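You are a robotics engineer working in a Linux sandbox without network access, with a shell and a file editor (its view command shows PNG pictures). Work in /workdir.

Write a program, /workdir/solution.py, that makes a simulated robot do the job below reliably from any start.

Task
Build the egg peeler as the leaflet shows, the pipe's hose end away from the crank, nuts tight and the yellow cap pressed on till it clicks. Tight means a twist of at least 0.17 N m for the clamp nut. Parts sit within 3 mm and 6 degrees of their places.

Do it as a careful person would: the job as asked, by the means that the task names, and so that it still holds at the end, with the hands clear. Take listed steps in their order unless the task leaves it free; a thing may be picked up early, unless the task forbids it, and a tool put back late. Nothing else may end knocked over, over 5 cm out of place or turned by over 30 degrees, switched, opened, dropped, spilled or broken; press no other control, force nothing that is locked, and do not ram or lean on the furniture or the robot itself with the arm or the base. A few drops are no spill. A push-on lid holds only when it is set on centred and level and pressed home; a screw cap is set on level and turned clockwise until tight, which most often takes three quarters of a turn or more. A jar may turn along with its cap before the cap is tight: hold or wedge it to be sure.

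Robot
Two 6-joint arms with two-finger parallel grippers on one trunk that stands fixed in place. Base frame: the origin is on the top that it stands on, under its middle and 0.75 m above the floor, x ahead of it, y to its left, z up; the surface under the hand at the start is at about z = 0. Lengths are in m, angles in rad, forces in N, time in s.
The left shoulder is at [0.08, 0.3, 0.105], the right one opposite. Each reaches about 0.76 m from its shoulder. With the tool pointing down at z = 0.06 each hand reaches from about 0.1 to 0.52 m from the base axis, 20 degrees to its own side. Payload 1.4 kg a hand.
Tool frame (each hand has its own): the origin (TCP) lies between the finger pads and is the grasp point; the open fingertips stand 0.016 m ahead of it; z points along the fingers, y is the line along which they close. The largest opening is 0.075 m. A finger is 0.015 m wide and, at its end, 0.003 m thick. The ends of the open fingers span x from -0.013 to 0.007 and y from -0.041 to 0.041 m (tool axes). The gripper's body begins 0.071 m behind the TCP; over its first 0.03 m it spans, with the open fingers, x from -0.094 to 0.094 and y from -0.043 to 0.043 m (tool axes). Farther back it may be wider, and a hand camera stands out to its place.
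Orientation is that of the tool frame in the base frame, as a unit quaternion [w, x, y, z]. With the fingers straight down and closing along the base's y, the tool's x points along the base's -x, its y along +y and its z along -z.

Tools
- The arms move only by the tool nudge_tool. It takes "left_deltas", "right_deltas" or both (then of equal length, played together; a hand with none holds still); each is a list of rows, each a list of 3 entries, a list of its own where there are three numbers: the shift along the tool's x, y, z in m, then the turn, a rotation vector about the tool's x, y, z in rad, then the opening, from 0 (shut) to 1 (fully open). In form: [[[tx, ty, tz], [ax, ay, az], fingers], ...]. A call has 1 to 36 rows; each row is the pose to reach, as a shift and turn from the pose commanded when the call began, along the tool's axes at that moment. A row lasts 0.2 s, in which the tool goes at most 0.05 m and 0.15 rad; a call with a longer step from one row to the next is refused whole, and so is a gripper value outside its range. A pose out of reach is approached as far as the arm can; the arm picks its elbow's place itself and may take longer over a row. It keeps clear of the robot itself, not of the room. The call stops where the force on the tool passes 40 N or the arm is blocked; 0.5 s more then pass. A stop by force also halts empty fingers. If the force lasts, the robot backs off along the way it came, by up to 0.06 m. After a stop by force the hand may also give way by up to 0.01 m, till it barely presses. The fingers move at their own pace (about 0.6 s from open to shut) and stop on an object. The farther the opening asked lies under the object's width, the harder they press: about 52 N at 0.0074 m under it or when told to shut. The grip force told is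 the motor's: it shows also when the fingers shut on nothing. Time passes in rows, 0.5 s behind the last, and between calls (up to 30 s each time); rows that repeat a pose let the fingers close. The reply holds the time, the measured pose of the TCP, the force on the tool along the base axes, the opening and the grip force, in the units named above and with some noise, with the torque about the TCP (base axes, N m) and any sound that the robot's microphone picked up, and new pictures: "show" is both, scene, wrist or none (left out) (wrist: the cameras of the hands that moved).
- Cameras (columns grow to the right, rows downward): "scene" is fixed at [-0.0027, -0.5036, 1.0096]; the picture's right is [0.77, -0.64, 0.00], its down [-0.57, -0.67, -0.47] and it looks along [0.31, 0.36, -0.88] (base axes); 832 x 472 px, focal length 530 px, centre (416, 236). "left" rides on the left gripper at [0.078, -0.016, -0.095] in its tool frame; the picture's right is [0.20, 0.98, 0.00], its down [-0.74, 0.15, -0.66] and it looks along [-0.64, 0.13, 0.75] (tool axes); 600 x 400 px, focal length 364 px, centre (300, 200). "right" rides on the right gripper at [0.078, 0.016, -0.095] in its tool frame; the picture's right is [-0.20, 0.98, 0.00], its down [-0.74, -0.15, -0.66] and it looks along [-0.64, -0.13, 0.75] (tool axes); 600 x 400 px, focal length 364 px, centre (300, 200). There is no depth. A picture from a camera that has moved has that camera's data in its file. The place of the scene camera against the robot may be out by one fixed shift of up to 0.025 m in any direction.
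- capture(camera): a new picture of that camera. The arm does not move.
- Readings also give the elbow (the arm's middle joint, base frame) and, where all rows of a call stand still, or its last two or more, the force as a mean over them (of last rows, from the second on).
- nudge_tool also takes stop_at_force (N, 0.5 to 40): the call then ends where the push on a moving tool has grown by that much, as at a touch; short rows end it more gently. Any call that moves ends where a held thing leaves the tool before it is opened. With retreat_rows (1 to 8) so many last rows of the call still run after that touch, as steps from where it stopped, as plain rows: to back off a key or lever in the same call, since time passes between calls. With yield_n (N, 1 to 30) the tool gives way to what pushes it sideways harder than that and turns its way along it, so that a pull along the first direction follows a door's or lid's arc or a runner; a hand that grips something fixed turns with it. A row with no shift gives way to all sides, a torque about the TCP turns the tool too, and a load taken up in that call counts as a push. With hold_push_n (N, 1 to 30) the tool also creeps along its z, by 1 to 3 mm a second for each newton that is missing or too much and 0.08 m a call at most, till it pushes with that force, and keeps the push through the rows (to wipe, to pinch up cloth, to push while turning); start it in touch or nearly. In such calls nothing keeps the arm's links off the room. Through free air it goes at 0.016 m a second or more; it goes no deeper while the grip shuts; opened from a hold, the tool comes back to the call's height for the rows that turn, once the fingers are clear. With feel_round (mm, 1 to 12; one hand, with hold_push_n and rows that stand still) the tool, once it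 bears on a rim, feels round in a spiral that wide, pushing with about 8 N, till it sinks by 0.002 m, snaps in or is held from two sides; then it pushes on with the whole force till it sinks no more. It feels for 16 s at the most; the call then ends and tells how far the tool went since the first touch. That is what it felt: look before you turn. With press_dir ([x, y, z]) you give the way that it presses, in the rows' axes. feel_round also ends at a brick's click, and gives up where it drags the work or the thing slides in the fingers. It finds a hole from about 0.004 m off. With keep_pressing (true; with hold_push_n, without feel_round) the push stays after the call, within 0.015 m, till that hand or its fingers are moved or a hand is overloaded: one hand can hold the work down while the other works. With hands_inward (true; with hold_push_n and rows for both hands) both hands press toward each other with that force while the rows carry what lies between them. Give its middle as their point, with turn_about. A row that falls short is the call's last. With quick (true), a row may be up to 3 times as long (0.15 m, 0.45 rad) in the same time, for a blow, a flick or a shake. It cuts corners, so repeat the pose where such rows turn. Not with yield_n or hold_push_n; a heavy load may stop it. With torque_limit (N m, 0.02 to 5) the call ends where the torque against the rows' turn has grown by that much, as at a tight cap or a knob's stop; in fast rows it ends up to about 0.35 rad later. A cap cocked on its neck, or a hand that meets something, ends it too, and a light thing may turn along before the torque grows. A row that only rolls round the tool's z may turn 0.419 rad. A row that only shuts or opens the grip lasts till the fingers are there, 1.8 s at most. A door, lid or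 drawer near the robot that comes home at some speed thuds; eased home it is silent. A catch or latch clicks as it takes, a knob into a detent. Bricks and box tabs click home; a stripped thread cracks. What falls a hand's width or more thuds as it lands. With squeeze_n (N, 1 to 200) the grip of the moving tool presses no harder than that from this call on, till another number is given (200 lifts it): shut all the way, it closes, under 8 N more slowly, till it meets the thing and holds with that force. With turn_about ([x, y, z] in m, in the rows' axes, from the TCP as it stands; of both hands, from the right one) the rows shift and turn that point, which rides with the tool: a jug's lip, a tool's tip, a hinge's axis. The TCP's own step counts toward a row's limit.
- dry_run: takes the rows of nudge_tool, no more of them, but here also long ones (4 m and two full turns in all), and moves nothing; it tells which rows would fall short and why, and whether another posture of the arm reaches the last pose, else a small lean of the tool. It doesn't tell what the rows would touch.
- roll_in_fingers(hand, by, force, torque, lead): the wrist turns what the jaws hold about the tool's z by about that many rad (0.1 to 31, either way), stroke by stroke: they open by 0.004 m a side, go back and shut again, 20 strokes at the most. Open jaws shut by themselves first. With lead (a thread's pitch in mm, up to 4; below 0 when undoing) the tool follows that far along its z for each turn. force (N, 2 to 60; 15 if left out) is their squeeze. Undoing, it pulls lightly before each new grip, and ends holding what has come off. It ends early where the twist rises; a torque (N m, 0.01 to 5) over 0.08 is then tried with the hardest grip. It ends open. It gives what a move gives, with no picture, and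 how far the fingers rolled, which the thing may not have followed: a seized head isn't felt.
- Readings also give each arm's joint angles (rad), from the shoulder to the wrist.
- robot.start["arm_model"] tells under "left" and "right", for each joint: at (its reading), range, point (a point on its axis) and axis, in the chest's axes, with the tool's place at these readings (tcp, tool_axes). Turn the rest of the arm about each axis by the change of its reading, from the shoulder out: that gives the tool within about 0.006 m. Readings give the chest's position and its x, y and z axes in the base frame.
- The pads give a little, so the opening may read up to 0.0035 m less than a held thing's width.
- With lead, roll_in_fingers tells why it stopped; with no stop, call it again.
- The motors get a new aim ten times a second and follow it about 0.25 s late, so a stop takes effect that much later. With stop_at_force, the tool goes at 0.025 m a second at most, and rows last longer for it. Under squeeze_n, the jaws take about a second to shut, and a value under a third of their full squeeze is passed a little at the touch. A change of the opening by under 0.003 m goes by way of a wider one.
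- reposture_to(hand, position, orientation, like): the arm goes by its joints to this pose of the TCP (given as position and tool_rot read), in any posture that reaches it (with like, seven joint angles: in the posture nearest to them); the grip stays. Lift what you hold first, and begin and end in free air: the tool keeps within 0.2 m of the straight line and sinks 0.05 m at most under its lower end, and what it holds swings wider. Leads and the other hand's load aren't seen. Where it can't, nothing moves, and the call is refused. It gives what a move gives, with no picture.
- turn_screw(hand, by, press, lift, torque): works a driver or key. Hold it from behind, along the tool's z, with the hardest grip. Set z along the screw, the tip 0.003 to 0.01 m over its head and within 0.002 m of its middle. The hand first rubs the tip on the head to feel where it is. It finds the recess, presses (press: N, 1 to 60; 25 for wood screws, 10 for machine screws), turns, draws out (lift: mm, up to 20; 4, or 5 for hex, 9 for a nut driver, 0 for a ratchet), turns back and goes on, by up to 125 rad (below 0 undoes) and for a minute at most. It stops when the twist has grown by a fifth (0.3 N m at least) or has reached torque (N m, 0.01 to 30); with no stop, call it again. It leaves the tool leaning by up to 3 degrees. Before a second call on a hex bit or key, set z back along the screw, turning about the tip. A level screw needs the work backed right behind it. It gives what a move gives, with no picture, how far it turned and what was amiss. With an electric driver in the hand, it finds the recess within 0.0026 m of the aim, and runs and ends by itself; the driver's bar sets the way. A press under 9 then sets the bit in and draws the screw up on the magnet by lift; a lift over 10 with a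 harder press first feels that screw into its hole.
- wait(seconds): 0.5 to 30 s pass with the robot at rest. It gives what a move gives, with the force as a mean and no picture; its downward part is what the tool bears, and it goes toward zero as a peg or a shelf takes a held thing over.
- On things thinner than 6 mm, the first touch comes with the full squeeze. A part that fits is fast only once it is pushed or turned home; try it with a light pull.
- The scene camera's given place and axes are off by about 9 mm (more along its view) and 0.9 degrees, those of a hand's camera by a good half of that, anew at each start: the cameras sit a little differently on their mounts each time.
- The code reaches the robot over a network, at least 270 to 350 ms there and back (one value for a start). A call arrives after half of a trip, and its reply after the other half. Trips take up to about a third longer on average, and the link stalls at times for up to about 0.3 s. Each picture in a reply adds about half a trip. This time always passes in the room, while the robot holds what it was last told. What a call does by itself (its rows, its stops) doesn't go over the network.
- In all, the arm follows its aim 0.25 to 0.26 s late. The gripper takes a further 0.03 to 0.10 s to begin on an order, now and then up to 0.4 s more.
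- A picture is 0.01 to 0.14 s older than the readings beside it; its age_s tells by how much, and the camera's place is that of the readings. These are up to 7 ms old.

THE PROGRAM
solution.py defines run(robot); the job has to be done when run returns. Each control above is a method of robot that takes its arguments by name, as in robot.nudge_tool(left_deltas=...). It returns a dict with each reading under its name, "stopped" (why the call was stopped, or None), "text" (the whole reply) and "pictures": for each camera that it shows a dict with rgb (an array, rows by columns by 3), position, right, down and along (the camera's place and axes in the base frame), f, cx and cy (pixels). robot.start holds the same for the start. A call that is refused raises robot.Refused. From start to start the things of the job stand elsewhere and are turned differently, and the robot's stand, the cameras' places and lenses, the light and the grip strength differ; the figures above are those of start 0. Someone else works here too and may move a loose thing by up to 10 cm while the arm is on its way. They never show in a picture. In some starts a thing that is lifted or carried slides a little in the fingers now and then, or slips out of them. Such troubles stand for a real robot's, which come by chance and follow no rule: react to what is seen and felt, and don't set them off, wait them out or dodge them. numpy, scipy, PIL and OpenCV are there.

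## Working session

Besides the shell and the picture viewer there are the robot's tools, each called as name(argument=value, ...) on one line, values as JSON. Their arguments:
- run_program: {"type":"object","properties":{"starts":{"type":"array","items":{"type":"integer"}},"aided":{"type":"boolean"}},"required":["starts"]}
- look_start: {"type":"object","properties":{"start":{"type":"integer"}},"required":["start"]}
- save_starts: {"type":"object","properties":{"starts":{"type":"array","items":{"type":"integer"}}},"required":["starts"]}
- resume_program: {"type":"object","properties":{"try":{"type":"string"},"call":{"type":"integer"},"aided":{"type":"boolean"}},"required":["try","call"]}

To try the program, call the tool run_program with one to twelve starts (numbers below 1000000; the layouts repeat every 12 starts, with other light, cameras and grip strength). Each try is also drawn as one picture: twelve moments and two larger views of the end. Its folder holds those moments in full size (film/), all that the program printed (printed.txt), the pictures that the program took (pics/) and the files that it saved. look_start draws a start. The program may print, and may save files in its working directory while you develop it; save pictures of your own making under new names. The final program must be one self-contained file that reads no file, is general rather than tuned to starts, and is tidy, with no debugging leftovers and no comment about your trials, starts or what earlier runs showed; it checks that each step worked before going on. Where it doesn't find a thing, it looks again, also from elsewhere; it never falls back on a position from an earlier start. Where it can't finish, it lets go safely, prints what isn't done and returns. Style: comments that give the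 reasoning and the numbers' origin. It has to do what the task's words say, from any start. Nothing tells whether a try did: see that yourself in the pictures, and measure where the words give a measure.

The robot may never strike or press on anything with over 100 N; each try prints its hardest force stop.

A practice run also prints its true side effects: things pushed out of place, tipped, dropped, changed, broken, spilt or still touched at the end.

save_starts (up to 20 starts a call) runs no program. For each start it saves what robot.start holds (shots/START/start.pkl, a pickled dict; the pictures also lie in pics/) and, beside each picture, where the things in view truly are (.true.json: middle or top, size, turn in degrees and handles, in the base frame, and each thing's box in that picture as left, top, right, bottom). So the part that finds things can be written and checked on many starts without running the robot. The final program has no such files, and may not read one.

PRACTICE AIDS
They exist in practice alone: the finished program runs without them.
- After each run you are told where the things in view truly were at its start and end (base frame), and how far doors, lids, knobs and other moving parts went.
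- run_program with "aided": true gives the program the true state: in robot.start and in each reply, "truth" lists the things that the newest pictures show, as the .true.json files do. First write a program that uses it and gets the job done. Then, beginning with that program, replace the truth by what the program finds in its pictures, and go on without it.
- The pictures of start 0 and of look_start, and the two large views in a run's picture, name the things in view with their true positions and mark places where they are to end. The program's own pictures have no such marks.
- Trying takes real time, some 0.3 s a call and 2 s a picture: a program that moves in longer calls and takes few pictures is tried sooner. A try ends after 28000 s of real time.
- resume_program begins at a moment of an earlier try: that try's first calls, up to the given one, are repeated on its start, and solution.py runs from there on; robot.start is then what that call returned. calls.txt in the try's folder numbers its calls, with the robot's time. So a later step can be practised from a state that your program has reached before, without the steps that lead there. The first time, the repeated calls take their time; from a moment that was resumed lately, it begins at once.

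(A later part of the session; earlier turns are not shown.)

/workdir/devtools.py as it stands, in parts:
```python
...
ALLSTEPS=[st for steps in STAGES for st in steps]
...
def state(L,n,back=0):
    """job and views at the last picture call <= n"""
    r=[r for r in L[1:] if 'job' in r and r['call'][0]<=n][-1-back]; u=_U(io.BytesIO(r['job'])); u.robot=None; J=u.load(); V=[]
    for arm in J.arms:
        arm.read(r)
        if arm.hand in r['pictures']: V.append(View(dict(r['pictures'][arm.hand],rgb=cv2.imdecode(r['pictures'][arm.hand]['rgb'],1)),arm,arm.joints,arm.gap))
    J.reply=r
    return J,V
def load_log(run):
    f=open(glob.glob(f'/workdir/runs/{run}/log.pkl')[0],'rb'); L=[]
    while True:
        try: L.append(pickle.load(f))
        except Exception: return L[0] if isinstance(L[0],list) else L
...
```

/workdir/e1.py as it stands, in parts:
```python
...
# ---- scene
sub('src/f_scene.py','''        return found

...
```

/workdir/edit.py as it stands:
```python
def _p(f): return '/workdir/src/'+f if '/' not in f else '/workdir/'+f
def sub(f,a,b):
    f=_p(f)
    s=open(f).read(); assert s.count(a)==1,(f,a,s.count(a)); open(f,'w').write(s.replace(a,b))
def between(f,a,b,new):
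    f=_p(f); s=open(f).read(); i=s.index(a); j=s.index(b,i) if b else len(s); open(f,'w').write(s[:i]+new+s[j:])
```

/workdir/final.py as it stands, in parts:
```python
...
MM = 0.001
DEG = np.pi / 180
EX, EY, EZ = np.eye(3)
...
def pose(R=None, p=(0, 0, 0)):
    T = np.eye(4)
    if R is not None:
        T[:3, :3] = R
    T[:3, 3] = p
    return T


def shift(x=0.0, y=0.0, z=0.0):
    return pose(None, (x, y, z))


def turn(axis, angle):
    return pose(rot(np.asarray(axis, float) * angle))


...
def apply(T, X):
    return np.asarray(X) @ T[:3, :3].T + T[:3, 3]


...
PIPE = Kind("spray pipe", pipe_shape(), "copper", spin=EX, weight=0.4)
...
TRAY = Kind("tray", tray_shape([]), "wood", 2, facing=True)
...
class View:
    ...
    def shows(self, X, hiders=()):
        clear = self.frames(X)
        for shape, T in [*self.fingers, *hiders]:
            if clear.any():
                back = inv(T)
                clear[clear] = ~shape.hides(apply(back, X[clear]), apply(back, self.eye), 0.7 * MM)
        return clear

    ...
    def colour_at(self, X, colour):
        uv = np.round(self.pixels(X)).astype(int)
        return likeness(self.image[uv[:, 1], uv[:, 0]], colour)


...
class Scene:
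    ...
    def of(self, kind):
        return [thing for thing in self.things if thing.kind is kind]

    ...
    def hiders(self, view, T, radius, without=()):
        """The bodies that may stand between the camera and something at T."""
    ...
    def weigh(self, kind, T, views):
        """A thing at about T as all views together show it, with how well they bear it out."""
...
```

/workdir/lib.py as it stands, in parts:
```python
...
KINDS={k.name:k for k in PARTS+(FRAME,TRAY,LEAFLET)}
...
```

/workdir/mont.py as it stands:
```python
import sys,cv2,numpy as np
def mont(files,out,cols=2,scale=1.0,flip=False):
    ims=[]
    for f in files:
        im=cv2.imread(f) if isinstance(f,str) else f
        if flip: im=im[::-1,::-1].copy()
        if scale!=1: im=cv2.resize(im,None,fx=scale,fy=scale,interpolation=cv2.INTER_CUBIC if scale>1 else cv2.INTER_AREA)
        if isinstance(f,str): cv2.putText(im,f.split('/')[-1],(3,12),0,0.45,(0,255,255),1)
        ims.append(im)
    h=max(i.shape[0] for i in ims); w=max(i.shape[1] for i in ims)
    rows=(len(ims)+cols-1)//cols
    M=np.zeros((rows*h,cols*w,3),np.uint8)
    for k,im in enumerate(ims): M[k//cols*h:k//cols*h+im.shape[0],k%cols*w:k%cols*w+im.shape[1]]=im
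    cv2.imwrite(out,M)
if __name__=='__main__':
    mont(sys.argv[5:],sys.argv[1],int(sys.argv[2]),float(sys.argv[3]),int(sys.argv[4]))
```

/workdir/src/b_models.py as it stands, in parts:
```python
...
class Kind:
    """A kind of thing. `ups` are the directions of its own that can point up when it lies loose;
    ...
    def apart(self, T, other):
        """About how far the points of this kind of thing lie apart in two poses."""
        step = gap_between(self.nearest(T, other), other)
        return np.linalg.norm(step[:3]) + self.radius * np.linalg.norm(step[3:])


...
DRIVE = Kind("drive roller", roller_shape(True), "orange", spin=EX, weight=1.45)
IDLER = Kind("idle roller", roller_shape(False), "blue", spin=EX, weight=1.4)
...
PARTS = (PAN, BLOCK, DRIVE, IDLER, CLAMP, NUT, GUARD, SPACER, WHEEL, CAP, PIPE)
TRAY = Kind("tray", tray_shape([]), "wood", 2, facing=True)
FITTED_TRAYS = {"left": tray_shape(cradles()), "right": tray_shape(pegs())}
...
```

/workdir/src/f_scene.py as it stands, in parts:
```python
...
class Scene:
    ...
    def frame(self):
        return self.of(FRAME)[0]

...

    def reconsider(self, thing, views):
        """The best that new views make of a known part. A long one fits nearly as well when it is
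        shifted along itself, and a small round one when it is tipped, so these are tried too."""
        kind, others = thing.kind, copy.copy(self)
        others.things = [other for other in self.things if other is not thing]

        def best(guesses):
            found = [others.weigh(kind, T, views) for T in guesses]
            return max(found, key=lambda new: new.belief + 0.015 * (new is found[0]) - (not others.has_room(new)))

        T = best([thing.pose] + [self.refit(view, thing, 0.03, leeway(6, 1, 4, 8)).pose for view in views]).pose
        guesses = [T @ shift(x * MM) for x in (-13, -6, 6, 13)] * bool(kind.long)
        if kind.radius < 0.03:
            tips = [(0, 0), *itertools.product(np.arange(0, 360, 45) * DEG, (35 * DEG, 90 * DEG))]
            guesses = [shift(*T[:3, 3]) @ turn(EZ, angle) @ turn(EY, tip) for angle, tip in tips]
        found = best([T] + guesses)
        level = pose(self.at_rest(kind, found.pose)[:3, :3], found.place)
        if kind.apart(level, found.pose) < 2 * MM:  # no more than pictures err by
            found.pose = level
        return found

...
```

```bash
cd /workdir; sed -n 140,215p src/c_vision.py; grep -n "study(" src/*.py; ls runs | tr '\n' ' '; echo; for r in runs/0{31,32,33,34,35,36,37,38,41,43}_*; do [ -f $r/notes.txt ] && grep -H "study.*roller\|study spray" $r/notes.txt | cut -c1-140; done
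```

```text
    def normals(self, X, tangents):
        """In the picture: unit normals of edges, and how little each edge is foreshortened."""
        X, tangents = self.local(X), tangents @ self.pose[:3, :3]
        along = tangents[:, :2] - X[:, :2] / X[:, 2:] * tangents[:, 2:]
        length = np.linalg.norm(along, axis=1) + 1e-9
        return np.c_[-along[:, 1], along[:, 0]] / length[:, None], np.minimum(length, 1)

    def crossings(self, uv, normal, reach):
        """Edges met along each normal: their offsets in pixels and their clearness, 0 to 1."""
        steps = np.arange(-reach, reach + 0.01, 0.5)
        us, vs = (np.float32(uv[:, [k]] + normal[:, [k]] * steps) for k in (0, 1))
        gx, gy = (cv2.remap(g, us, vs, cv2.INTER_LINEAR) for g in (self.gx, self.gy))
        along = ((gx * normal[:, 0, None, None] + gy * normal[:, 1, None, None]) ** 2).sum(2)
        g = np.sqrt(along) * (along / ((gx ** 2 + gy ** 2).sum(2) + 1e-9)) ** 2
        before, g, after = g[:, :-2], g[:, 1:-1], g[:, 2:]
        peak = (g > before) & (g >= after)
        vertex = (before - after) / np.minimum(before - 2 * g + after, -1e-9)
        return steps[1:-1] + 0.25 * np.where(peak, vertex, 0), peak * g ** 2 / (g ** 2 + 0.03 ** 2)

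    def colour_at(self, X, colour):
        uv = np.round(self.pixels(X)).astype(int)
        return likeness(self.image[uv[:, 1], uv[:, 0]], colour)


def likeness(rgb, colour):
    """How well, from 0 to 1, pixels agree with a named colour."""
    a, b = (np.log((rgb[..., k] + 8) / (rgb[..., 1] + 8)) for k in (0, 2))
    saturation, grey = np.hypot(a, b), rgb.mean(axis=-1)
    if colour == "pale":
        return ramp(saturation, 0.36, 0.24) * ramp(grey, 35, 85)
    if colour == "dark":
        return ramp(saturation, 0.3, 0.18) * ramp(grey, 150, 100)
    hue, spread, least = HUES[colour]
    off = np.abs(wrap(np.arctan2(b, a) - hue * DEG)) / DEG
    return ramp(off, 1.4 * spread, spread) * ramp(saturation, 0.8 * least, least)


# ---------------------------------------------------------------- fitting a model to a picture

Match = namedtuple("Match", "pose score share certainty")


def leeway(level_mm, up_mm, tilt_deg, yaw_deg):
    """A prior on a pose, as the inverse of its variances."""
    return np.diag(1 / np.r_[np.array([level_mm, level_mm, up_mm]) * MM,
                             np.array([tilt_deg, tilt_deg, yaw_deg]) * DEG] ** 2)


def fit(view, shape, T, prior, blurs=(4, 2.5, 1.5, 0.8), hiders=(), expected=None):
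    """Move a model until its edges lie on the picture's. Each edge point is drawn to the edges
    within about `blur` pixels; narrowing that step by step sheds the wrong ones."""
    expected = T if expected is None else expected
    for blur in blurs:
        edges, share = view.edges_of(shape, T, hiders)
        if len(edges) < 10:
            return Match(T, 0.0, 0.0, np.zeros((6, 6)))
        X = apply(T, edges[:, :3])
        start = view.pixels(X)
        normal, length = view.normals(X, edges[:, 3:] @ T[:3, :3].T)
        offsets, clearness = view.crossings(start, normal, np.ceil(2.5 * blur + 1))
        for _ in range(4):
            X = apply(T, edges[:, :3])
            moved = ((view.pixels(X) - start) * normal).sum(1)
            pull = clearness * np.exp(-0.5 * ((offsets - moved[:, None]) / blur) ** 2)
            total = pull.sum(1) + 1e-9
            error = (pull * offsets).sum(1) / total - moved
            weight = total / (total + 0.15) * length * pull.max(1) / (2 * blur) ** 2
            local = view.local(X)
            slope = np.c_[normal, -(normal * local[:, :2]).sum(1) / local[:, 2]]
            slope = slope * view.focal / local[:, 2:] @ view.pose[:3, :3].T
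            J = np.c_[slope, np.cross(X - T[:3, 3], slope)]
            certainty = (J * weight[:, None]).T @ J
            T = nudged(T, np.linalg.solve(certainty + prior,
                                          J.T @ (weight * error) + prior @ gap_between(expected, T)))
    return Match(T, (pull.max(1) * length).sum() / length.sum(), share, certainty)
src/i_survey.py:152:    def study(self, thing, arm):
src/j_hands.py:246:        self.study(thing, self.plan(thing, step, False).arm)
src/j_hands.py:262:                    self.study(thing, arm)
002_start0 003_start0 004_start1 005_start1 006_start1 007_start1 008_start5 009_start0 009_start1 009_start10 009_start11 009_start2 009_start3 009_start4 009_start5 009_start6 009_start7 009_start8 009_start9 010_start10 010_start4 010_start5 011_start1 012_start0 012_start1 012_start4 012_start6 013_start1 014_start1 015_start1 016_start1 017_start1 018_start1 019_start1 020_start1 021_start1 022_start1 023_start1 024_start1 024_start2 024_start6 024_start8 025_start1 025_start2 026_start0 026_start2 026_start7 026_start9 027_start0 027_start2 027_start6 027_start9 028_start0 028_start2 028_start7 028_start9 029_start1 029_start4 029_start7 029_start9 030_start0 031_start10 031_start16 031_start28 031_start4 032_start28 032_start3 032_start5 032_start8 033_start15 033_start20 033_start22 033_start23 034_start12 034_start14 034_start27 034_start32 035_start13 035_start18 035_start19 035_start21 036_start100 036_start101 036_start106 036_start107 037_start14 037_start18 037_start20 037_start28 038_start18 038_start19 038_start20 038_start27 039_start96 039_start97 039_start98 039_start99 040_start102 040_start103 040_start104 040_start105 041_start102 042_start108 042_start109 042_start110 042_start114 043_start1 043_start110 043_start8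 043_start9 044_start111 044_start112 044_start121 044_start122 
runs/032_start28/notes.txt:234 711  study drive roller ['l', 'l'] 0.55 [0.4 0.6 0.8 -0.1 -0.0 0.0] [319, 329]
runs/032_start28/notes.txt:270 791  study idle roller ['l', 'l'] 0.59 [-0.6 0.1 0.3 0.4 0.0 0.5] [316, 333]
runs/032_start28/notes.txt:802 2044  study spray pipe ['l', 'l'] 0.68 [-0.0 -1.4 -1.0 -0.7 -0.0 -0.5] [322, 366]
runs/032_start3/notes.txt:184 534  study drive roller ['l', 'l'] 0.54 [0.2 -4.6 3.0 -0.2 -0.0 0.4] [313, 346]
runs/032_start3/notes.txt:211 610  study drive roller ['r', 'r'] 0.71 [0.3 -0.9 -0.0 -0.0 -0.1 0.1] [398, 404]
runs/032_start3/notes.txt:250 702  study idle roller ['l', 'l'] 0.65 [0.1 0.9 0.5 0.6 -0.0 -0.9] [317, 351]
runs/032_start5/notes.txt:226 629  study drive roller ['l', 'l'] 0.46 [0.4 -1.0 4.3 -0.0 -0.0 0.3] [308, 290]
runs/032_start5/notes.txt:260 707  study idle roller ['l', 'l'] 0.56 [0.0 -0.3 1.0 -1.0 0.0 -0.2] [317, 335]
runs/032_start5/notes.txt:772 1873  study spray pipe ['l', 'l'] 0.54 [1.6 -0.4 1.5 -1.1 -0.0 1.1] [328, 302]
runs/033_start15/notes.txt:182 535  study drive roller ['l', 'l'] 0.62 [1.1 -0.3 -0.3 0.4 -0.0 0.4] [306, 336]
runs/033_start15/notes.txt:208 607  study drive roller ['r', 'r'] 0.70 [-0.9 0.1 -1.0 0.0 -0.3 -0.3] [391, 327]
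runs/033_start15/notes.txt:239 688  study idle roller ['l', 'l'] 0.56 [1.1 0.2 -0.5 -0.5 0.0 -0.6] [310, 344]
runs/033_start20/notes.txt:133 368  study drive roller ['l', 'l'] 0.54 [0.0 -0.4 0.3 0.0 0.0 -0.2] [334, 298]
runs/033_start20/notes.txt:167 442  study idle roller ['l', 'l'] 0.55 [-1.8 -0.0 -1.1 1.0 0.1 -0.1] [304, 310]
runs/033_start20/notes.txt:207 532  study idle roller ['l', 'l'] 0.50 [1.5 -1.2 7.1 2.4 0.2 0.8] [375, 380]
runs/033_start20/notes.txt:245 619  study idle roller ['l', 'l'] 0.59 [-0.0 1.8 9.9 -1.9 -0.2 1.0] [317, 448]
runs/033_start20/notes.txt:252 647  study idle roller ['l', 'l'] 0.53 [-0.8 0.2 1.1 -0.2 -0.0 0.1] [305, 312]
runs/033_start22/notes.txt:144 441  study drive roller ['l', 'l'] 0.58 [-0.7 0.3 2.8 0.3 0.0 0.2] [285, 285]
runs/033_start22/notes.txt:179 517  study idle roller ['l', 'l'] 0.49 [-2.7 -7.0 3.9 -0.3 -0.0 0.1] [353, 327]
runs/033_start22/notes.txt:797 2154  study spray pipe ['l', 'l'] 0.47 [-1.5 -0.0 0.4 0.7 -0.0 0.4] [435, 516]
runs/033_start23/notes.txt:152 436  study drive roller ['l', 'l'] 0.57 [0.7 0.0 -0.6 0.3 -0.0 -0.0] [346, 345]
runs/033_start23/notes.txt:183 507  study idle roller ['l', 'l'] 0.64 [-1.4 -0.1 5.8 -0.1 -0.0 0.2] [337, 337]
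runs/033_start23/notes.txt:950 2558  study spray pipe ['l', 'l'] 0.70 [-0.8 0.8 0.1 0.3 0.0 0.2] [326, 336]
runs/034_start12/notes.txt:176 487  study drive roller ['l', 'l'] 0.61 [1.0 -1.2 -0.7 -1.1 0.1 -0.1] [287, 408]
runs/034_start12/notes.txt:211 568  study idle roller ['l', 'l'] 0.66 [0.1 -0.8 0.5 -0.4 0.0 -0.0] [316, 257]
runs/034_start12/notes.txt:973 2491  study spray pipe ['l', 'l'] 0.67 [0.1 -2.2 0.9 -0.6 0.1 -0.2] [330, 328]
runs/034_start14/notes.txt:166 424  study drive roller ['l', 'l'] 0.56 [1.7 1.3 -3.8 -0.6 0.0 -0.3] [285, 366]
runs/034_start14/notes.txt:200 497  study idle roller ['l', 'l'] 0.63 [-3.0 -2.1 4.0 -0.4 -0.0 0.4] [303, 396]
runs/034_start14/notes.txt:792 2138  study spray pipe ['l', 'l'] 0.54 [2.4 -1.3 -4.9 -0.4 -0.1 -0.1] [345, 361]
runs/034_start27/notes.txt:187 559  study drive roller ['l', 'l'] 0.64 [1.1 -1.8 -1.2 0.4 -0.0 0.3] [310, 342]
runs/034_start27/notes.txt:214 633  study drive roller ['r', 'r'] 0.71 [1.2 1.6 -2.1 -0.0 -0.3 -0.2] [378, 422]
runs/034_start27/notes.txt:250 719  study idle roller ['l', 'l'] 0.55 [-3.4 -1.7 4.7 -2.2 -0.0 -1.4] [400, 451]
runs/034_start27/notes.txt:1030 2681  study spray pipe ['l', 'l'] 0.73 [-0.9 -0.3 -0.2 0.1 -0.0 -0.0] [296, 386]
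runs/034_start27/notes.txt:1059 2769  study spray pipe ['r', 'r'] 0.75 [-0.6 0.8 0.6 0.1 -0.2 0.3] [326, 409]
runs/034_start32/notes.txt:172 453  study drive roller ['l', 'l'] 0.54 [-0.6 -0.3 2.4 1.5 0.1 0.1] [342, 305]
runs/034_start32/notes.txt:178 476  study drive roller ['l', 'l'] 0.51 [1.2 -0.1 6.4 -0.3 -0.0 -0.2] [392, 275]
runs/034_start32/notes.txt:212 549  study idle roller ['l', 'l'] 0.65 [-0.7 -0.3 -1.9 1.7 0.1 0.3] [314, 405]
runs/034_start32/notes.txt:842 2252  study spray pipe ['l', 'l'] 0.60 [-3.5 -0.9 -1.0 -0.3 -0.1 -1.0] [330, 410]
runs/035_start13/notes.txt:172 504  study drive roller ['l', 'l'] 0.57 [-1.2 0.5 0.9 0.7 0.0 0.8] [300, 284]
runs/035_start13/notes.txt:205 583  study idle roller ['l', 'l'] 0.66 [1.0 -0.6 -2.0 -0.8 -0.0 -0.2] [296, 330]
runs/035_start13/notes.txt:833 2345  study spray pipe ['l', 'l'] 0.72 [-0.0 -1.1 -0.9 -0.4 -0.0 -0.5] [303, 305]
runs/035_start18/notes.txt:195 568  study drive roller ['l', 'l'] 0.53 [2.2 0.2 -0.9 0.6 0.0 0.2] [312, 322]
runs/035_start18/notes.txt:233 652  study idle roller ['l', 'l'] 0.62 [2.0 0.1 -0.1 -0.2 -0.0 0.6] [375, 409]
runs/035_start18/notes.txt:878 2352  study spray pipe ['l', 'l'] 0.62 [-2.2 -1.0 -0.2 -0.4 -0.0 -0.6] [298, 389]
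runs/035_start19/notes.txt:170 511  study drive roller ['l', 'l'] 0.56 [-1.5 -0.4 2.3 -0.9 -0.0 -0.1] [343, 273]
runs/035_start19/notes.txt:178 541  study drive roller ['l', 'l'] 0.46 [3.8 -0.3 3.2 -0.1 0.0 -0.9] [360, 377]
runs/035_start19/notes.txt:208 610  study idle roller ['l', 'l'] 0.62 [-0.4 -0.0 0.7 0.5 0.0 0.2] [331, 331]
runs/035_start19/notes.txt:932 2515  study spray pipe ['l', 'l'] 0.65 [-0.6 0.7 -1.1 -0.4 -0.0 -0.1] [326, 321]
runs/035_start21/notes.txt:149 429  study drive roller ['l', 'l'] 0.57 [-1.4 0.4 2.0 0.1 0.0 0.2] [257, 275]
runs/035_start21/notes.txt:181 498  study idle roller ['l', 'l'] 0.58 [0.4 0.4 -0.3 -1.0 -0.0 -0.6] [339, 323]
runs/035_start21/notes.txt:844 2297  study spray pipe ['l', 'l'] 0.57 [-5.2 -0.9 -3.0 -0.8 0.0 -0.1] [312, 325]
runs/037_start14/notes.txt:204 566  study drive roller ['l', 'l'] 0.54 [1.9 0.2 -4.3 -0.4 0.0 -0.4] [284, 365]
runs/037_start14/notes.txt:240 645  study idle roller ['l', 'l'] 0.60 [-1.4 -1.0 0.3 -0.0 -0.0 0.3] [303, 477]
runs/037_start18/notes.txt:174 508  study drive roller ['l', 'l'] 0.53 [2.3 -0.1 -1.6 0.6 0.0 0.1] [312, 322]
runs/037_start18/notes.txt:211 591  study idle roller ['l', 'l'] 0.60 [0.7 -0.4 0.7 -0.4 -0.0 0.5] [374, 409]
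runs/037_start20/notes.txt:172 446  study drive roller ['l', 'l'] 0.55 [-0.2 -0.0 0.4 -0.1 -0.0 -0.1] [334, 298]
runs/037_start20/notes.txt:207 523  study idle roller ['l', 'l'] 0.54 [-1.9 0.7 -0.2 -0.2 -0.0 0.1] [305, 311]
runs/037_start28/notes.txt:185 525  study drive roller ['l', 'l'] 0.54 [1.6 -0.3 -0.7 0.1 0.0 -0.1] [320, 330]
runs/037_start28/notes.txt:230 621  study idle roller ['l', 'l'] 0.58 [-0.2 -1.0 0.4 -0.5 -0.0 -0.1] [318, 285]
runs/038_start18/notes.txt:195 514  study drive roller ['l', 'l'] 0.53 [1.7 0.4 -0.8 0.7 0.0 0.2] [312, 322]
runs/038_start18/notes.txt:239 607  study idle roller ['l', 'l'] 0.60 [0.6 0.4 0.4 -0.8 0.0 -1.0] [376, 408]
runs/038_start19/notes.txt:149 449  study drive roller ['l', 'l'] 0.55 [-1.1 -0.5 1.4 -0.6 -0.0 -0.2] [343, 273]
runs/038_start19/notes.txt:189 539  study idle roller ['l', 'l'] 0.56 [-1.5 -0.8 5.0 -0.3 -0.0 0.1] [330, 331]
runs/038_start19/notes.txt:196 563  study idle roller ['l', 'l'] 0.54 [2.3 1.4 -1.6 0.7 0.0 0.6] [402, 342]
runs/038_start20/notes.txt:165 432  study drive roller ['l', 'l'] 0.55 [-0.6 -0.8 0.6 -0.4 -0.0 -0.3] [335, 298]
runs/038_start20/notes.txt:208 520  study idle roller ['l', 'l'] 0.56 [-1.8 -0.1 -0.5 -0.4 -0.0 -0.0] [304, 310]
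runs/038_start27/notes.txt:169 479  study drive roller ['l', 'l'] 0.64 [1.5 -1.2 -0.7 0.5 -0.0 0.4] [310, 341]
runs/038_start27/notes.txt:195 556  study drive roller ['r', 'r'] 0.75 [-0.2 -0.3 -0.8 0.0 -0.1 -0.3] [392, 401]
runs/038_start27/notes.txt:236 650  study idle roller ['l', 'l'] 0.65 [0.2 -0.9 -2.0 -0.6 -0.0 -1.0] [314, 347]
runs/043_start1/notes.txt:31 158  study drive roller ['l', 'l'] 0.51 [-0.5 -4.2 5.3 1.9 0.1 0.3] [313, 290]
runs/043_start1/notes.txt:64 226  study drive roller ['l', 'l'] 0.57 [-9.4 -1.4 -0.1 -1.5 -0.1 -0.3] [288, 353]
runs/043_start1/notes.txt:88 282  study drive roller ['l', 'l'] 0.74 [-1.4 -0.6 0.4 0.0 -0.1 0.0] [342, 338]
runs/043_start110/notes.txt:37 199  study drive roller ['l', 'l'] 0.53 [1.4 1.3 1.3 -0.4 -0.0 -0.9] [321, 255]
runs/043_start110/notes.txt:70 269  study drive roller ['l', 'l'] 0.51 [-13.0 -0.2 -3.6 -0.2 0.0 0.0] [301, 374]
runs/043_start110/notes.txt:98 356  study drive roller ['l', 'l'] 0.69 [5.3 0.9 -0.8 -0.1 0.0 -0.1] [326, 327]
runs/043_start8/notes.txt:32 173  study drive roller ['l', 'l'] 0.54 [1.4 -0.2 -0.9 -0.2 -0.0 -0.4] [313, 341]
runs/043_start8/notes.txt:63 243  study drive roller ['l', 'l'] 0.61 [-4.6 -0.9 -1.1 0.2 0.0 0.2] [320, 368]
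runs/043_start8/notes.txt:100 358  study drive roller ['l', 'l'] 0.73 [-1.9 -14.2 0.2 0.3 -0.1 0.8] [366, 472]
runs/043_start8/notes.txt:129 434  study drive roller ['l', 'r'] 0.74 [1.1 -0.2 0.1 -0.0 0.0 -0.0] [395, 325]
runs/043_start9/notes.txt:51 247  study drive roller ['l', 'l'] 0.61 [-1.2 0.1 2.5 -0.1 -0.0 0.3] [274, 257]
runs/043_start9/notes.txt:87 322  study drive roller ['l', 'l'] 0.56 [-14.7 0.4 -0.8 0.4 0.0 0.1] [337, 291]
runs/043_start9/notes.txt:116 394  study drive roller ['l', 'l'] 0.71 [3.5 3.1 -1.0 0.2 -0.0 0.3] [328, 323]
```

```bash
cd /workdir; python mont.py /tmp/m.png 2 1 0 runs/044_start122/pics/216_left.png runs/044_start122/pics/218_left.png runs/044_start122/pics/223_left.png runs/044_start122/pics/225_left.png; cat runs/044_start122/pics/216_left.json; nproc
```

```text
{"position": [0.2365, 0.333, 0.2749], "right": [-0.7583, 0.569, -0.3181], "down": [0.2515, 0.7056, 0.6624], "along": [0.6014, 0.4224, -0.6782], "f": 364.0, "cx": 300.0, "cy": 200.0, "age_s": 0.095}2
```

View /tmp/m.png

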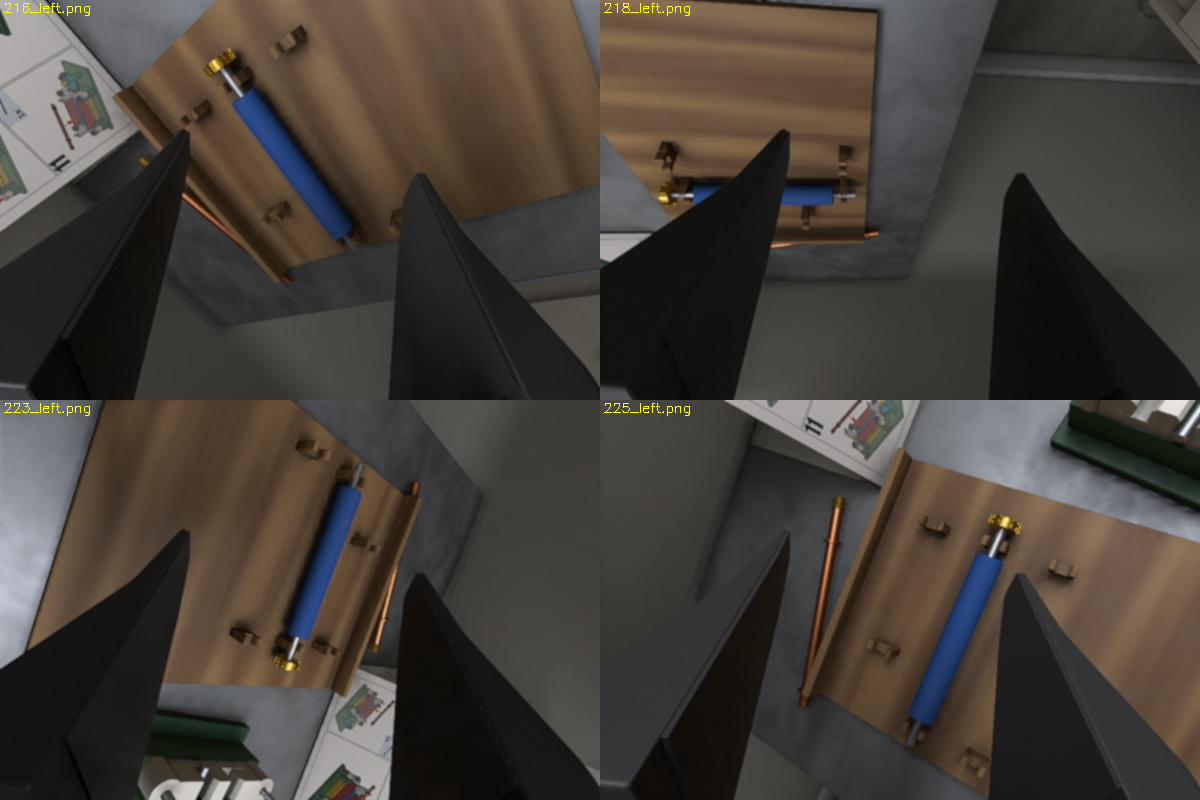

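```bash
cd /workdir; cat > t140.py <<'EOF'
from devtools import *
import re,sys
def brass(sc,thing,T,views,x,r):
    X=apply(T,np.array([(x+dx,r*np.cos(a),r*np.sin(a)) for dx in (-6,-3,0,3,6) for a in np.arange(8)*np.pi/4])*MM)
    out=[]
    for v in views:
        s=v.shows(X,sc.hiders(v,T,thing.kind.radius,[thing]+sc.of(TRAY)))
        out.append(v.colour_at(X[s],'yellow').sum()/len(X))
    return np.array(out)
for run in sys.argv[1:]:
    L=load_log(run)
    for line in open(f'runs/{run}/notes.txt'):
        m=re.match(r'(\d+) \d+  study (drive roller|idle roller|spray pipe)',line)
        if not m: continue
        n=int(m[1]); J,V=state(L,n); J0,V0=state(L,n,1); V=V0+V
        nx=[r['call'][0] for r in L[1:] if 'job' in r and r['call'][0]>n]
        if not nx: continue
        J1,_=state(L,nx[0]); k=KINDS[m[2]]
        if not J1.scene.of(k): continue
        th=J.scene.of(k)[0]; T=J1.scene.of(k)[0].pose
        x,r=(-118,3.5) if k is PIPE else (102,9)
        F=T@turn(EZ,np.pi); F2=T@shift(-30*MM)@turn(EZ,np.pi)
        o=copy.copy(J.scene); o.things=[t for t in o.things if t is not th]
        b=[o.weigh(k,A,V).belief for A in ([T,F,F2] if k is PIPE else [T,F])]
        print(run,n,m[2][:5],np.round(brass(J.scene,th,T,V,x,r),2),np.round(brass(J.scene,th,F2 if k is PIPE else F,V,x,r),2),np.round(b,2),flush=True)
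EOF
(timeout 100 python t140.py 032_start28 032_start3 032_start5 033_start15 033_start20 033_start22 033_start23 034_start12 > o1.txt 2>&1 & timeout 100 python t140.py 034_start14 034_start27 034_start32 035_start13 035_start18 035_start19 035_start21 043_start8 > o2.txt 2>&1; wait); cat o1.txt o2.txt
```

```text
032_start28 234 drive [0.59 0.66] [0.02 0.02] [0.54 0.43]
032_start28 270 idle  [0.7 0.6] [0.02 0.  ] [0.6 0.5]
032_start28 802 spray [0.8  0.69] [0. 0.] [0.68 0.57 0.56]
032_start3 184 drive [0.59 0.56] [0.02 0.  ] [0.53 0.38]
032_start3 211 drive [0.63 0.76] [0. 0.] [0.71 0.53]
032_start3 250 idle  [0.79 0.54] [0.06 0.03] [0.61 0.52]
032_start5 226 drive [0.62 0.72] [0. 0.] [0.48 0.33]
032_start5 260 idle  [0.63 0.61] [0. 0.] [0.56 0.45]
032_start5 772 spray [0.55 0.6 ] [0. 0.] [0.54 0.46 0.5 ]
033_start15 182 drive [0.75 0.59] [0. 0.] [0.58 0.45]
033_start15 208 drive [0.48 0.75] [0. 0.] [0.7  0.58]
033_start15 239 idle  [0.82 0.44] [0.01 0.  ] [0.57 0.5 ]
033_start20 133 drive [0.6  0.72] [0.   0.01] [0.54 0.35]
033_start20 167 idle  [0.61 0.79] [0.   0.03] [0.54 0.45]
033_start20 207 idle  [0.59 0.58] [0.01 0.  ] [0.5  0.41]
033_start20 245 idle  [0.44 0.72] [0. 0.] [0.57 0.46]
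033_start20 252 idle  [0.58 0.81] [0.01 0.  ] [0.53 0.42]
033_start22 144 drive [0.62 0.63] [0. 0.] [0.57 0.41]
033_start22 179 idle  [0.66 0.52] [0. 0.] [0.49 0.4 ]
033_start22 797 spray [0.65 0.51] [0. 0.] [0.47 0.37 0.36]
033_start23 152 drive [0.65 0.69] [0. 0.] [0.57 0.46]
033_start23 183 idle  [0.52 0.61] [0. 0.] [0.63 0.55]
033_start23 950 spray [0.7  0.81] [0.   0.01] [0.69 0.58 0.57]
034_start12 176 drive [0.63 0.76] [0.01 0.  ] [0.61 0.47]
034_start12 211 idle  [0.65 0.46] [0.   0.01] [0.64 0.56]
034_start12 973 spray [0.91 0.72] [0. 0.] [0.66 0.4  0.53]
034_start14 166 drive [0.5  0.66] [0.01 0.  ] [0.55 0.46]
034_start14 200 idle  [0.55 0.61] [0. 0.] [0.62 0.53]
034_start14 792 spray [0.77 0.51] [0. 0.] [0.53 0.43 0.45]
034_start27 187 drive [0.71 0.6 ] [0. 0.] [0.63 0.49]
034_start27 214 drive [0.79 0.59] [0. 0.] [0.71 0.53]
034_start27 250 idle  [0.71 0.57] [0.01 0.  ] [0.55 0.47]
034_start27 1030 spray [0.83 0.63] [0. 0.] [0.73 0.59 0.59]
034_start27 1059 spray [0.77 0.8 ] [0.02 0.04] [0.75 0.6  0.55]
034_start32 172 drive [0.45 0.74] [0. 0.] [0.53 0.36]
034_start32 178 drive [0.66 0.77] [0. 0.] [0.51 0.41]
034_start32 212 idle  [0.57 0.64] [0.01 0.  ] [0.63 0.54]
034_start32 842 spray [0.68 0.88] [0.   0.01] [0.59 0.52 0.52]
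035_start13 172 drive [0.55 0.54] [0.01 0.  ] [0.56 0.45]
035_start13 205 idle  [0.69 0.68] [0. 0.] [0.63 0.55]
035_start13 833 spray [0.78 0.52] [0. 0.] [0.71 0.63 0.57]
035_start18 195 drive [0.6 0.6] [0.01 0.01] [0.53 0.41]
035_start18 233 idle  [0.62 0.68] [0. 0.] [0.61 0.54]
035_start18 878 spray [0.92 0.72] [0.   0.02] [0.62 0.51 0.49]
035_start19 170 drive [0.65 0.61] [0.   0.01] [0.54 0.47]
035_start19 178 drive [0.53 0.61] [0. 0.] [0.48 0.34]
035_start19 208 idle  [0.58 0.57] [0. 0.] [0.57 0.42]
035_start19 932 spray [0.71 0.85] [0. 0.] [0.64 0.52 0.53]
035_start21 149 drive [0.82 0.77] [0. 0.] [0.56 0.47]
035_start21 181 idle  [0.77 0.75] [0.03 0.  ] [0.57 0.49]
035_start21 844 spray [0.75 0.7 ] [0.08 0.05] [0.57 0.52 0.51]
043_start8 32 drive [0.76 0.55] [0. 0.] [0.54 0.38]
043_start8 63 drive [0.67 0.54] [0.   0.01] [0.61 0.47]
043_start8 100 drive [0.85 0.7 ] [0. 0.] [0.73 0.55]
```

```bash
cd /workdir; cp -r src src_old14; cat > e19.py <<'EOF'
from edit import sub
sub('src/b_models.py','''TRAY = Kind("tray",''','''# Points within the brass gear or hose end, which tells one end of these parts from the other.
BRASS = {kind: MM * np.array([(x + along, radius * np.cos(angle), radius * np.sin(angle))
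                              for along in range(-6, 7, 3) for angle in np.arange(0, 360, 45) * DEG])
         for kind, x, radius in ((DRIVE, 102, 9), (IDLER, 102, 9), (PIPE, -118, 3.5))}
TRAY = Kind("tray",''')
sub('src/f_scene.py','''    def reconsider(self, thing, views):
        """The best that new views make of a known part. A long one fits nearly as well when it is
        shifted along itself, and a small round one when it is tipped, so these are tried too."""
''','''    def brass_seen(self, thing, T, views):
        """How much brass, from 0 to 1, the views show where a part at T has its gear or hose end."""
        X, without = apply(T, BRASS[thing.kind]), self.of(thing.kind) + self.of(TRAY)
        shown = [X[view.shows(X, self.hiders(view, T, thing.kind.radius, without))] for view in views]
        return np.mean([view.colour_at(points, "yellow").sum() / len(X) for view, points in zip(views, shown)])

    def reconsider(self, thing, views):
        """The best that new views make of a known part. A long one fits nearly as well when it is shifted
        along itself or turned end for end, and a small round one when it is tipped, so these are tried too."""
''')
sub('src/f_scene.py','''        found = best([T] + guesses)
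''','''        found = best([T] + guesses)
        if kind in BRASS and self.brass_seen(thing, found.pose, views) < 0.2:  # in plain sight it gives over 0.4
            turned = best([found.pose @ shift(x * MM) @ turn(EZ, np.pi) for x in range(-30, 19, 6)])
            found = max(found, turned, key=lambda new: new.belief + 0.3 * self.brass_seen(thing, new.pose, views))
''')
EOF
python e19.py; python build.py; sed -n 236,285p src/j_hands.py; cat lib.py | head -30
cat > t141.py <<'EOF'
from devtools import *
import re,sys
for run in sys.argv[1:]:
    L=load_log(run)
    for line in open(f'runs/{run}/notes.txt'):
        m=re.match(r'(\d+) \d+  (study|seated) (drive roller|idle roller|spray pipe)',line)
        if not m: continue
        n=int(m[1]); J,V=state(L,n); k=KINDS[m[3]]; sc=J.scene
        if not sc.of(k): continue
        th=sc.of(k)[0]
        if m[2]=='seated':
            st=[s for s in ALLSTEPS if s.kind is k][0]; T=sc.frame.pose@st.seat
            print(run,n,'SEAT',m[3][:5],round(sc.brass_seen(th,T,V),2),round(sc.brass_seen(th,T@turn(EZ,np.pi),V),2),flush=True); continue
        J0,V0=state(L,n,1); V=V0+V
        good=sc.reconsider(th,V)
        th.pose=th.pose@turn(EZ,np.pi); f=sc.reconsider(th,V)
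        print(run,n,m[3][:5],round(good.belief,2),round(f.belief,2),'apart mm',round(k.apart(f.pose,good.pose)*1000,1),flush=True)
EOF
(timeout 90 python t141.py 032_start28 032_start5 033_start22 033_start23 034_start12 033_start20 > o1.txt 2>&1 & timeout 90 python t141.py 034_start14 034_start27 034_start32 035_start13 035_start18 035_start19 035_start21 > o2.txt 2>&1; wait); cat o1.txt o2.txt
```

```text
UNUSED local outline eye
UNUSED local hides eye
UNDEFINED set()
2842 lines
            proof = wrong_face(view, T) if thing.kind is NUT and match.score > 0.5 else 0.0
            if proof > 1.2 * thing.proof:  # a dim or blurred picture can't overturn a clearer one
                thing.pose, thing.proof = T @ turn(EX, np.pi), proof
                return 0.0
        return match.score * (moved < 5.5 * MM)

    def approach(self, thing, step):
        """Study a part, hover over it, and settle on a carry that the robot can make, and on the
        height from which the hand is to come down for it. Each arm sees the part a little elsewhere,
        so each may find the other one better placed: to hand the job back gets ever dearer."""
        self.study(thing, self.plan(thing, step, False).arm)
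        arm, handicaps, doubted = None, [0, 0], False
        for round_ in range(14):
            carry = self.plan(thing, step, handicaps=handicaps)
            T = thing.pose @ carry.grasp
            if not np.isfinite(carry.cost):
                if thing.kind.spin is None:
                    break
                thing.pose = thing.pose @ turn(thing.kind.spin, 6.5 * DEG)  # for grasps between those tried
            elif carry.arm is not arm:
                if arm:
                    handicaps = [5 * round_ * (other is arm) for other in self.arms]
                arm = carry.arm
                arm.opening = 1.0
                self.go(arm, self.over(arm, T, 0.075))
                if self.inspect(thing, arm, 0.008) < 0.4 and not doubted:
                    self.study(thing, arm)
                    arm, doubted = None, True
            else:
                arm.opening = min((carry.width + carry.approach.spare * carry.spare) / FULL_GAP, 1)
                height = min(self.headroom(arm, T, [arm.opening * FULL_GAP]), 0.07)
                way = arm.joints_for(self.way_down(arm, T, height, not carry.approach.slant))
                if np.isfinite(way).all() and self.can_reach(arm, way):
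                    return carry, height
                arm.setbacks.append(T)
        raise Awkward(thing)

    def pick(self, thing, step):
        carry, height = self.approach(thing, step)
        arm = carry.arm
        note("PICK", thing.kind.name, arm.hand, carry.cost, thing.place / MM, carry.grasp[:3, 3] / MM, (thing.pose @ carry.grasp)[:3, 2] * 10, carry.stop is not None and carry.stop[:3, 3] / MM)
        self.grip(arm, arm.opening * FULL_GAP)  # up here, the fingers sweep nothing along as they narrow
        self.go(arm, self.over(arm, thing.pose @ carry.grasp, height))
        T, proof = thing.pose @ carry.grasp, thing.proof
        if self.inspect(thing, arm, 0.004) < 0.2:
            if thing.proof == proof:  # it may only show badly from here
                arm.setbacks.append(T)
            raise Trouble(f"the {thing.kind.name} does not lie as it did")
        T, thing.proof = thing.pose @ carry.grasp, 0.0
        self.descend(arm, self.way_down(arm, T, height, not carry.approach.slant))
import os; os.environ.setdefault('OPENBLAS_NUM_THREADS','1')
import glob,pickle,time,sys
_src=''.join(open(f).read() for f in sorted(glob.glob('/workdir/src/*.py')))
open('/tmp/all_%d.py'%os.getuid(),'w').write(_src)
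exec(compile(_src,'/tmp/all_%d.py'%os.getuid(),'exec'))
np.set_printoptions(precision=2,suppress=True,linewidth=170)
U=np.array([1000]*3+[1/DEG]*3)
def draw(v,items,s=1,gam=0.8,hiders=()):
    im=np.clip(255*(np.maximum(v.image[:,:,::-1],0)/255.)**gam,0,255).astype(np.uint8); im=cv2.resize(im,None,fx=s,fy=s,interpolation=cv2.INTER_CUBIC)
    for sh,T in items:
        E,_=v.edges_of(sh,T,hiders,3000)
        for u in (v.pixels(apply(T,E[:,:3]))+0.5)*s-0.5: cv2.circle(im,tuple(int(x) for x in np.round(u*16)),9,(255,0,255),-1,cv2.LINE_AA,4)
    return im
def truths(L):
    out={}
    for r in L:
        for t in r.get('truth',[]): out[(t['name'],tuple(np.round(t['centre'],2)))]=t
    return list(out.values())
KINDS={k.name:k for k in PARTS+(FRAME,TRAY,LEAFLET)}
def load_job(robot,s):
    J=Job(robot); C=pickle.load(open(f'/workdir/runs/009_start{s}/cal2.pkl','rb')); L0=pickle.load(open(f'/workdir/shots/{s}/start.pkl','rb'))
    for arm in J.arms:
        arm.first_joints=Arm(arm.hand,L0).joints; arm.measured_mount=C[arm.hand][0]; arm.set_errors(C[arm.hand][1])
    for n,T in pickle.load(open(f'/workdir/runs/009_start{s}/things.pkl','rb')):
        th=Thing(KINDS[n],T if KINDS[n] in PARTS else laid_flat(T),1)
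        if n=='tray': th.shape=FITTED_TRAYS['left' if T[1,3]>0 else 'right']
        J.scene.things.append(th)
    return J
class Fake:
    def __init__(s,n): s.start=pickle.load(open(f'/workdir/shots/{n}/start.pkl','rb'))
032_start28 234 drive 0.54 0.54 apart mm 0.1
032_start28 266 SEAT drive 0.64 0.0
032_start28 270 idle  0.6 0.61 apart mm 0.1
032_start28 296 SEAT idle  0.63 0.0
032_start28 802 spray 0.68 0.68 apart mm 0.6
032_start28 838 SEAT spray 0.78 0.0
032_start5 226 drive 0.46 0.44 apart mm 2.3
032_start5 256 SEAT drive 0.31 0.01
032_start5 260 idle  0.6 0.59 apart mm 0.3
032_start5 290 SEAT idle  0.37 0.0
032_start5 772 spray 0.54 0.54 apart mm 0.9
032_start5 802 SEAT spray 0.8 0.0
033_start22 144 drive 0.57 0.57 apart mm 0.6
033_start22 175 SEAT drive 0.2 0.0
033_start22 179 idle  0.48 0.49 apart mm 0.9
033_start22 206 SEAT idle  0.38 0.0
033_start22 797 spray 0.47 0.46 apart mm 2.0
033_start22 834 SEAT spray 0.51 0.0
033_start23 152 drive 0.57 0.57 apart mm 0.6
033_start23 179 SEAT drive 0.59 0.0
033_start23 183 idle  0.64 0.53 apart mm 6.8
033_start23 210 SEAT idle  0.4 0.0
033_start23 950 spray 0.69 0.69 apart mm 3.0
033_start23 981 SEAT spray 0.44 0.0
034_start12 176 drive 0.61 0.61 apart mm 0.1
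034_start12 205 SEAT drive 0.51 0.0
034_start12 211 idle  0.64 0.64 apart mm 0.2
034_start12 235 SEAT idle  0.46 0.0
034_start12 973 spray 0.66 0.51 apart mm 3.9
034_start12 1002 SEAT spray 0.84 0.0
033_start20 133 drive 0.54 0.47 apart mm 4.5
033_start20 162 SEAT drive 0.53 0.02
033_start20 167 idle  0.54 0.54 apart mm 0.1
033_start20 207 idle  0.5 0.5 apart mm 0.6
033_start20 245 idle  0.57 0.48 apart mm 14.2
033_start20 252 idle  0.53 0.53 apart mm 0.2
033_start20 280 SEAT idle  0.44 0.0
034_start14 166 drive 0.55 0.55 apart mm 0.4
034_start14 196 SEAT drive 0.35 0.0
034_start14 200 idle  0.62 0.62 apart mm 0.1
034_start14 229 SEAT idle  0.38 0.0
034_start14 792 spray 0.53 0.53 apart mm 0.6
034_start14 828 SEAT spray 0.65 0.0
034_start27 187 drive 0.62 0.62 apart mm 0.2
034_start27 214 drive 0.71 0.71 apart mm 0.3
034_start27 245 SEAT drive 0.51 0.0
034_start27 250 idle  0.55 0.55 apart mm 0.6
034_start27 283 SEAT idle  0.55 0.0
034_start27 1030 spray 0.73 0.73 apart mm 0.1
034_start27 1059 spray 0.75 0.75 apart mm 0.1
034_start27 1087 SEAT spray 0.74 0.05
034_start32 172 drive 0.53 0.49 apart mm 10.6
034_start32 178 drive 0.51 0.51 apart mm 0.4
034_start32 207 SEAT drive 0.43 0.0
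034_start32 212 idle  0.63 0.63 apart mm 0.2
034_start32 240 SEAT idle  0.41 0.0
034_start32 842 spray 0.6 0.49 apart mm 12.0
034_start32 873 SEAT spray 0.44 0.0
035_start13 172 drive 0.56 0.56 apart mm 0.0
035_start13 201 SEAT drive 0.4 0.0
035_start13 205 idle  0.66 0.64 apart mm 2.7
035_start13 236 SEAT idle  0.39 0.0
035_start13 833 spray 0.71 0.72 apart mm 0.3
035_start13 860 SEAT spray 0.8 0.0
035_start18 195 drive 0.53 0.52 apart mm 15.5
035_start18 229 SEAT drive 0.4 0.03
035_start18 233 idle  0.61 0.61 apart mm 1.8
035_start18 261 SEAT idle  0.51 0.0
035_start18 878 spray 0.62 0.62 apart mm 0.4
035_start18 906 SEAT spray 0.83 0.0
035_start19 170 drive 0.54 0.55 apart mm 0.4
035_start19 178 drive 0.48 0.47 apart mm 4.1
035_start19 204 SEAT drive 0.35 0.0
035_start19 208 idle  0.57 0.56 apart mm 5.4
035_start19 237 SEAT idle  0.51 0.0
035_start19 932 spray 0.64 0.57 apart mm 10.0
035_start19 959 SEAT spray 0.69 0.0
035_start21 149 drive 0.56 0.56 apart mm 0.0
035_start21 176 SEAT drive 0.35 0.0
035_start21 181 idle  0.57 0.57 apart mm 0.4
035_start21 208 SEAT idle  0.6 0.0
035_start21 844 spray 0.57 0.57 apart mm 0.6
035_start21 876 SEAT spray 0.81 0.06
```

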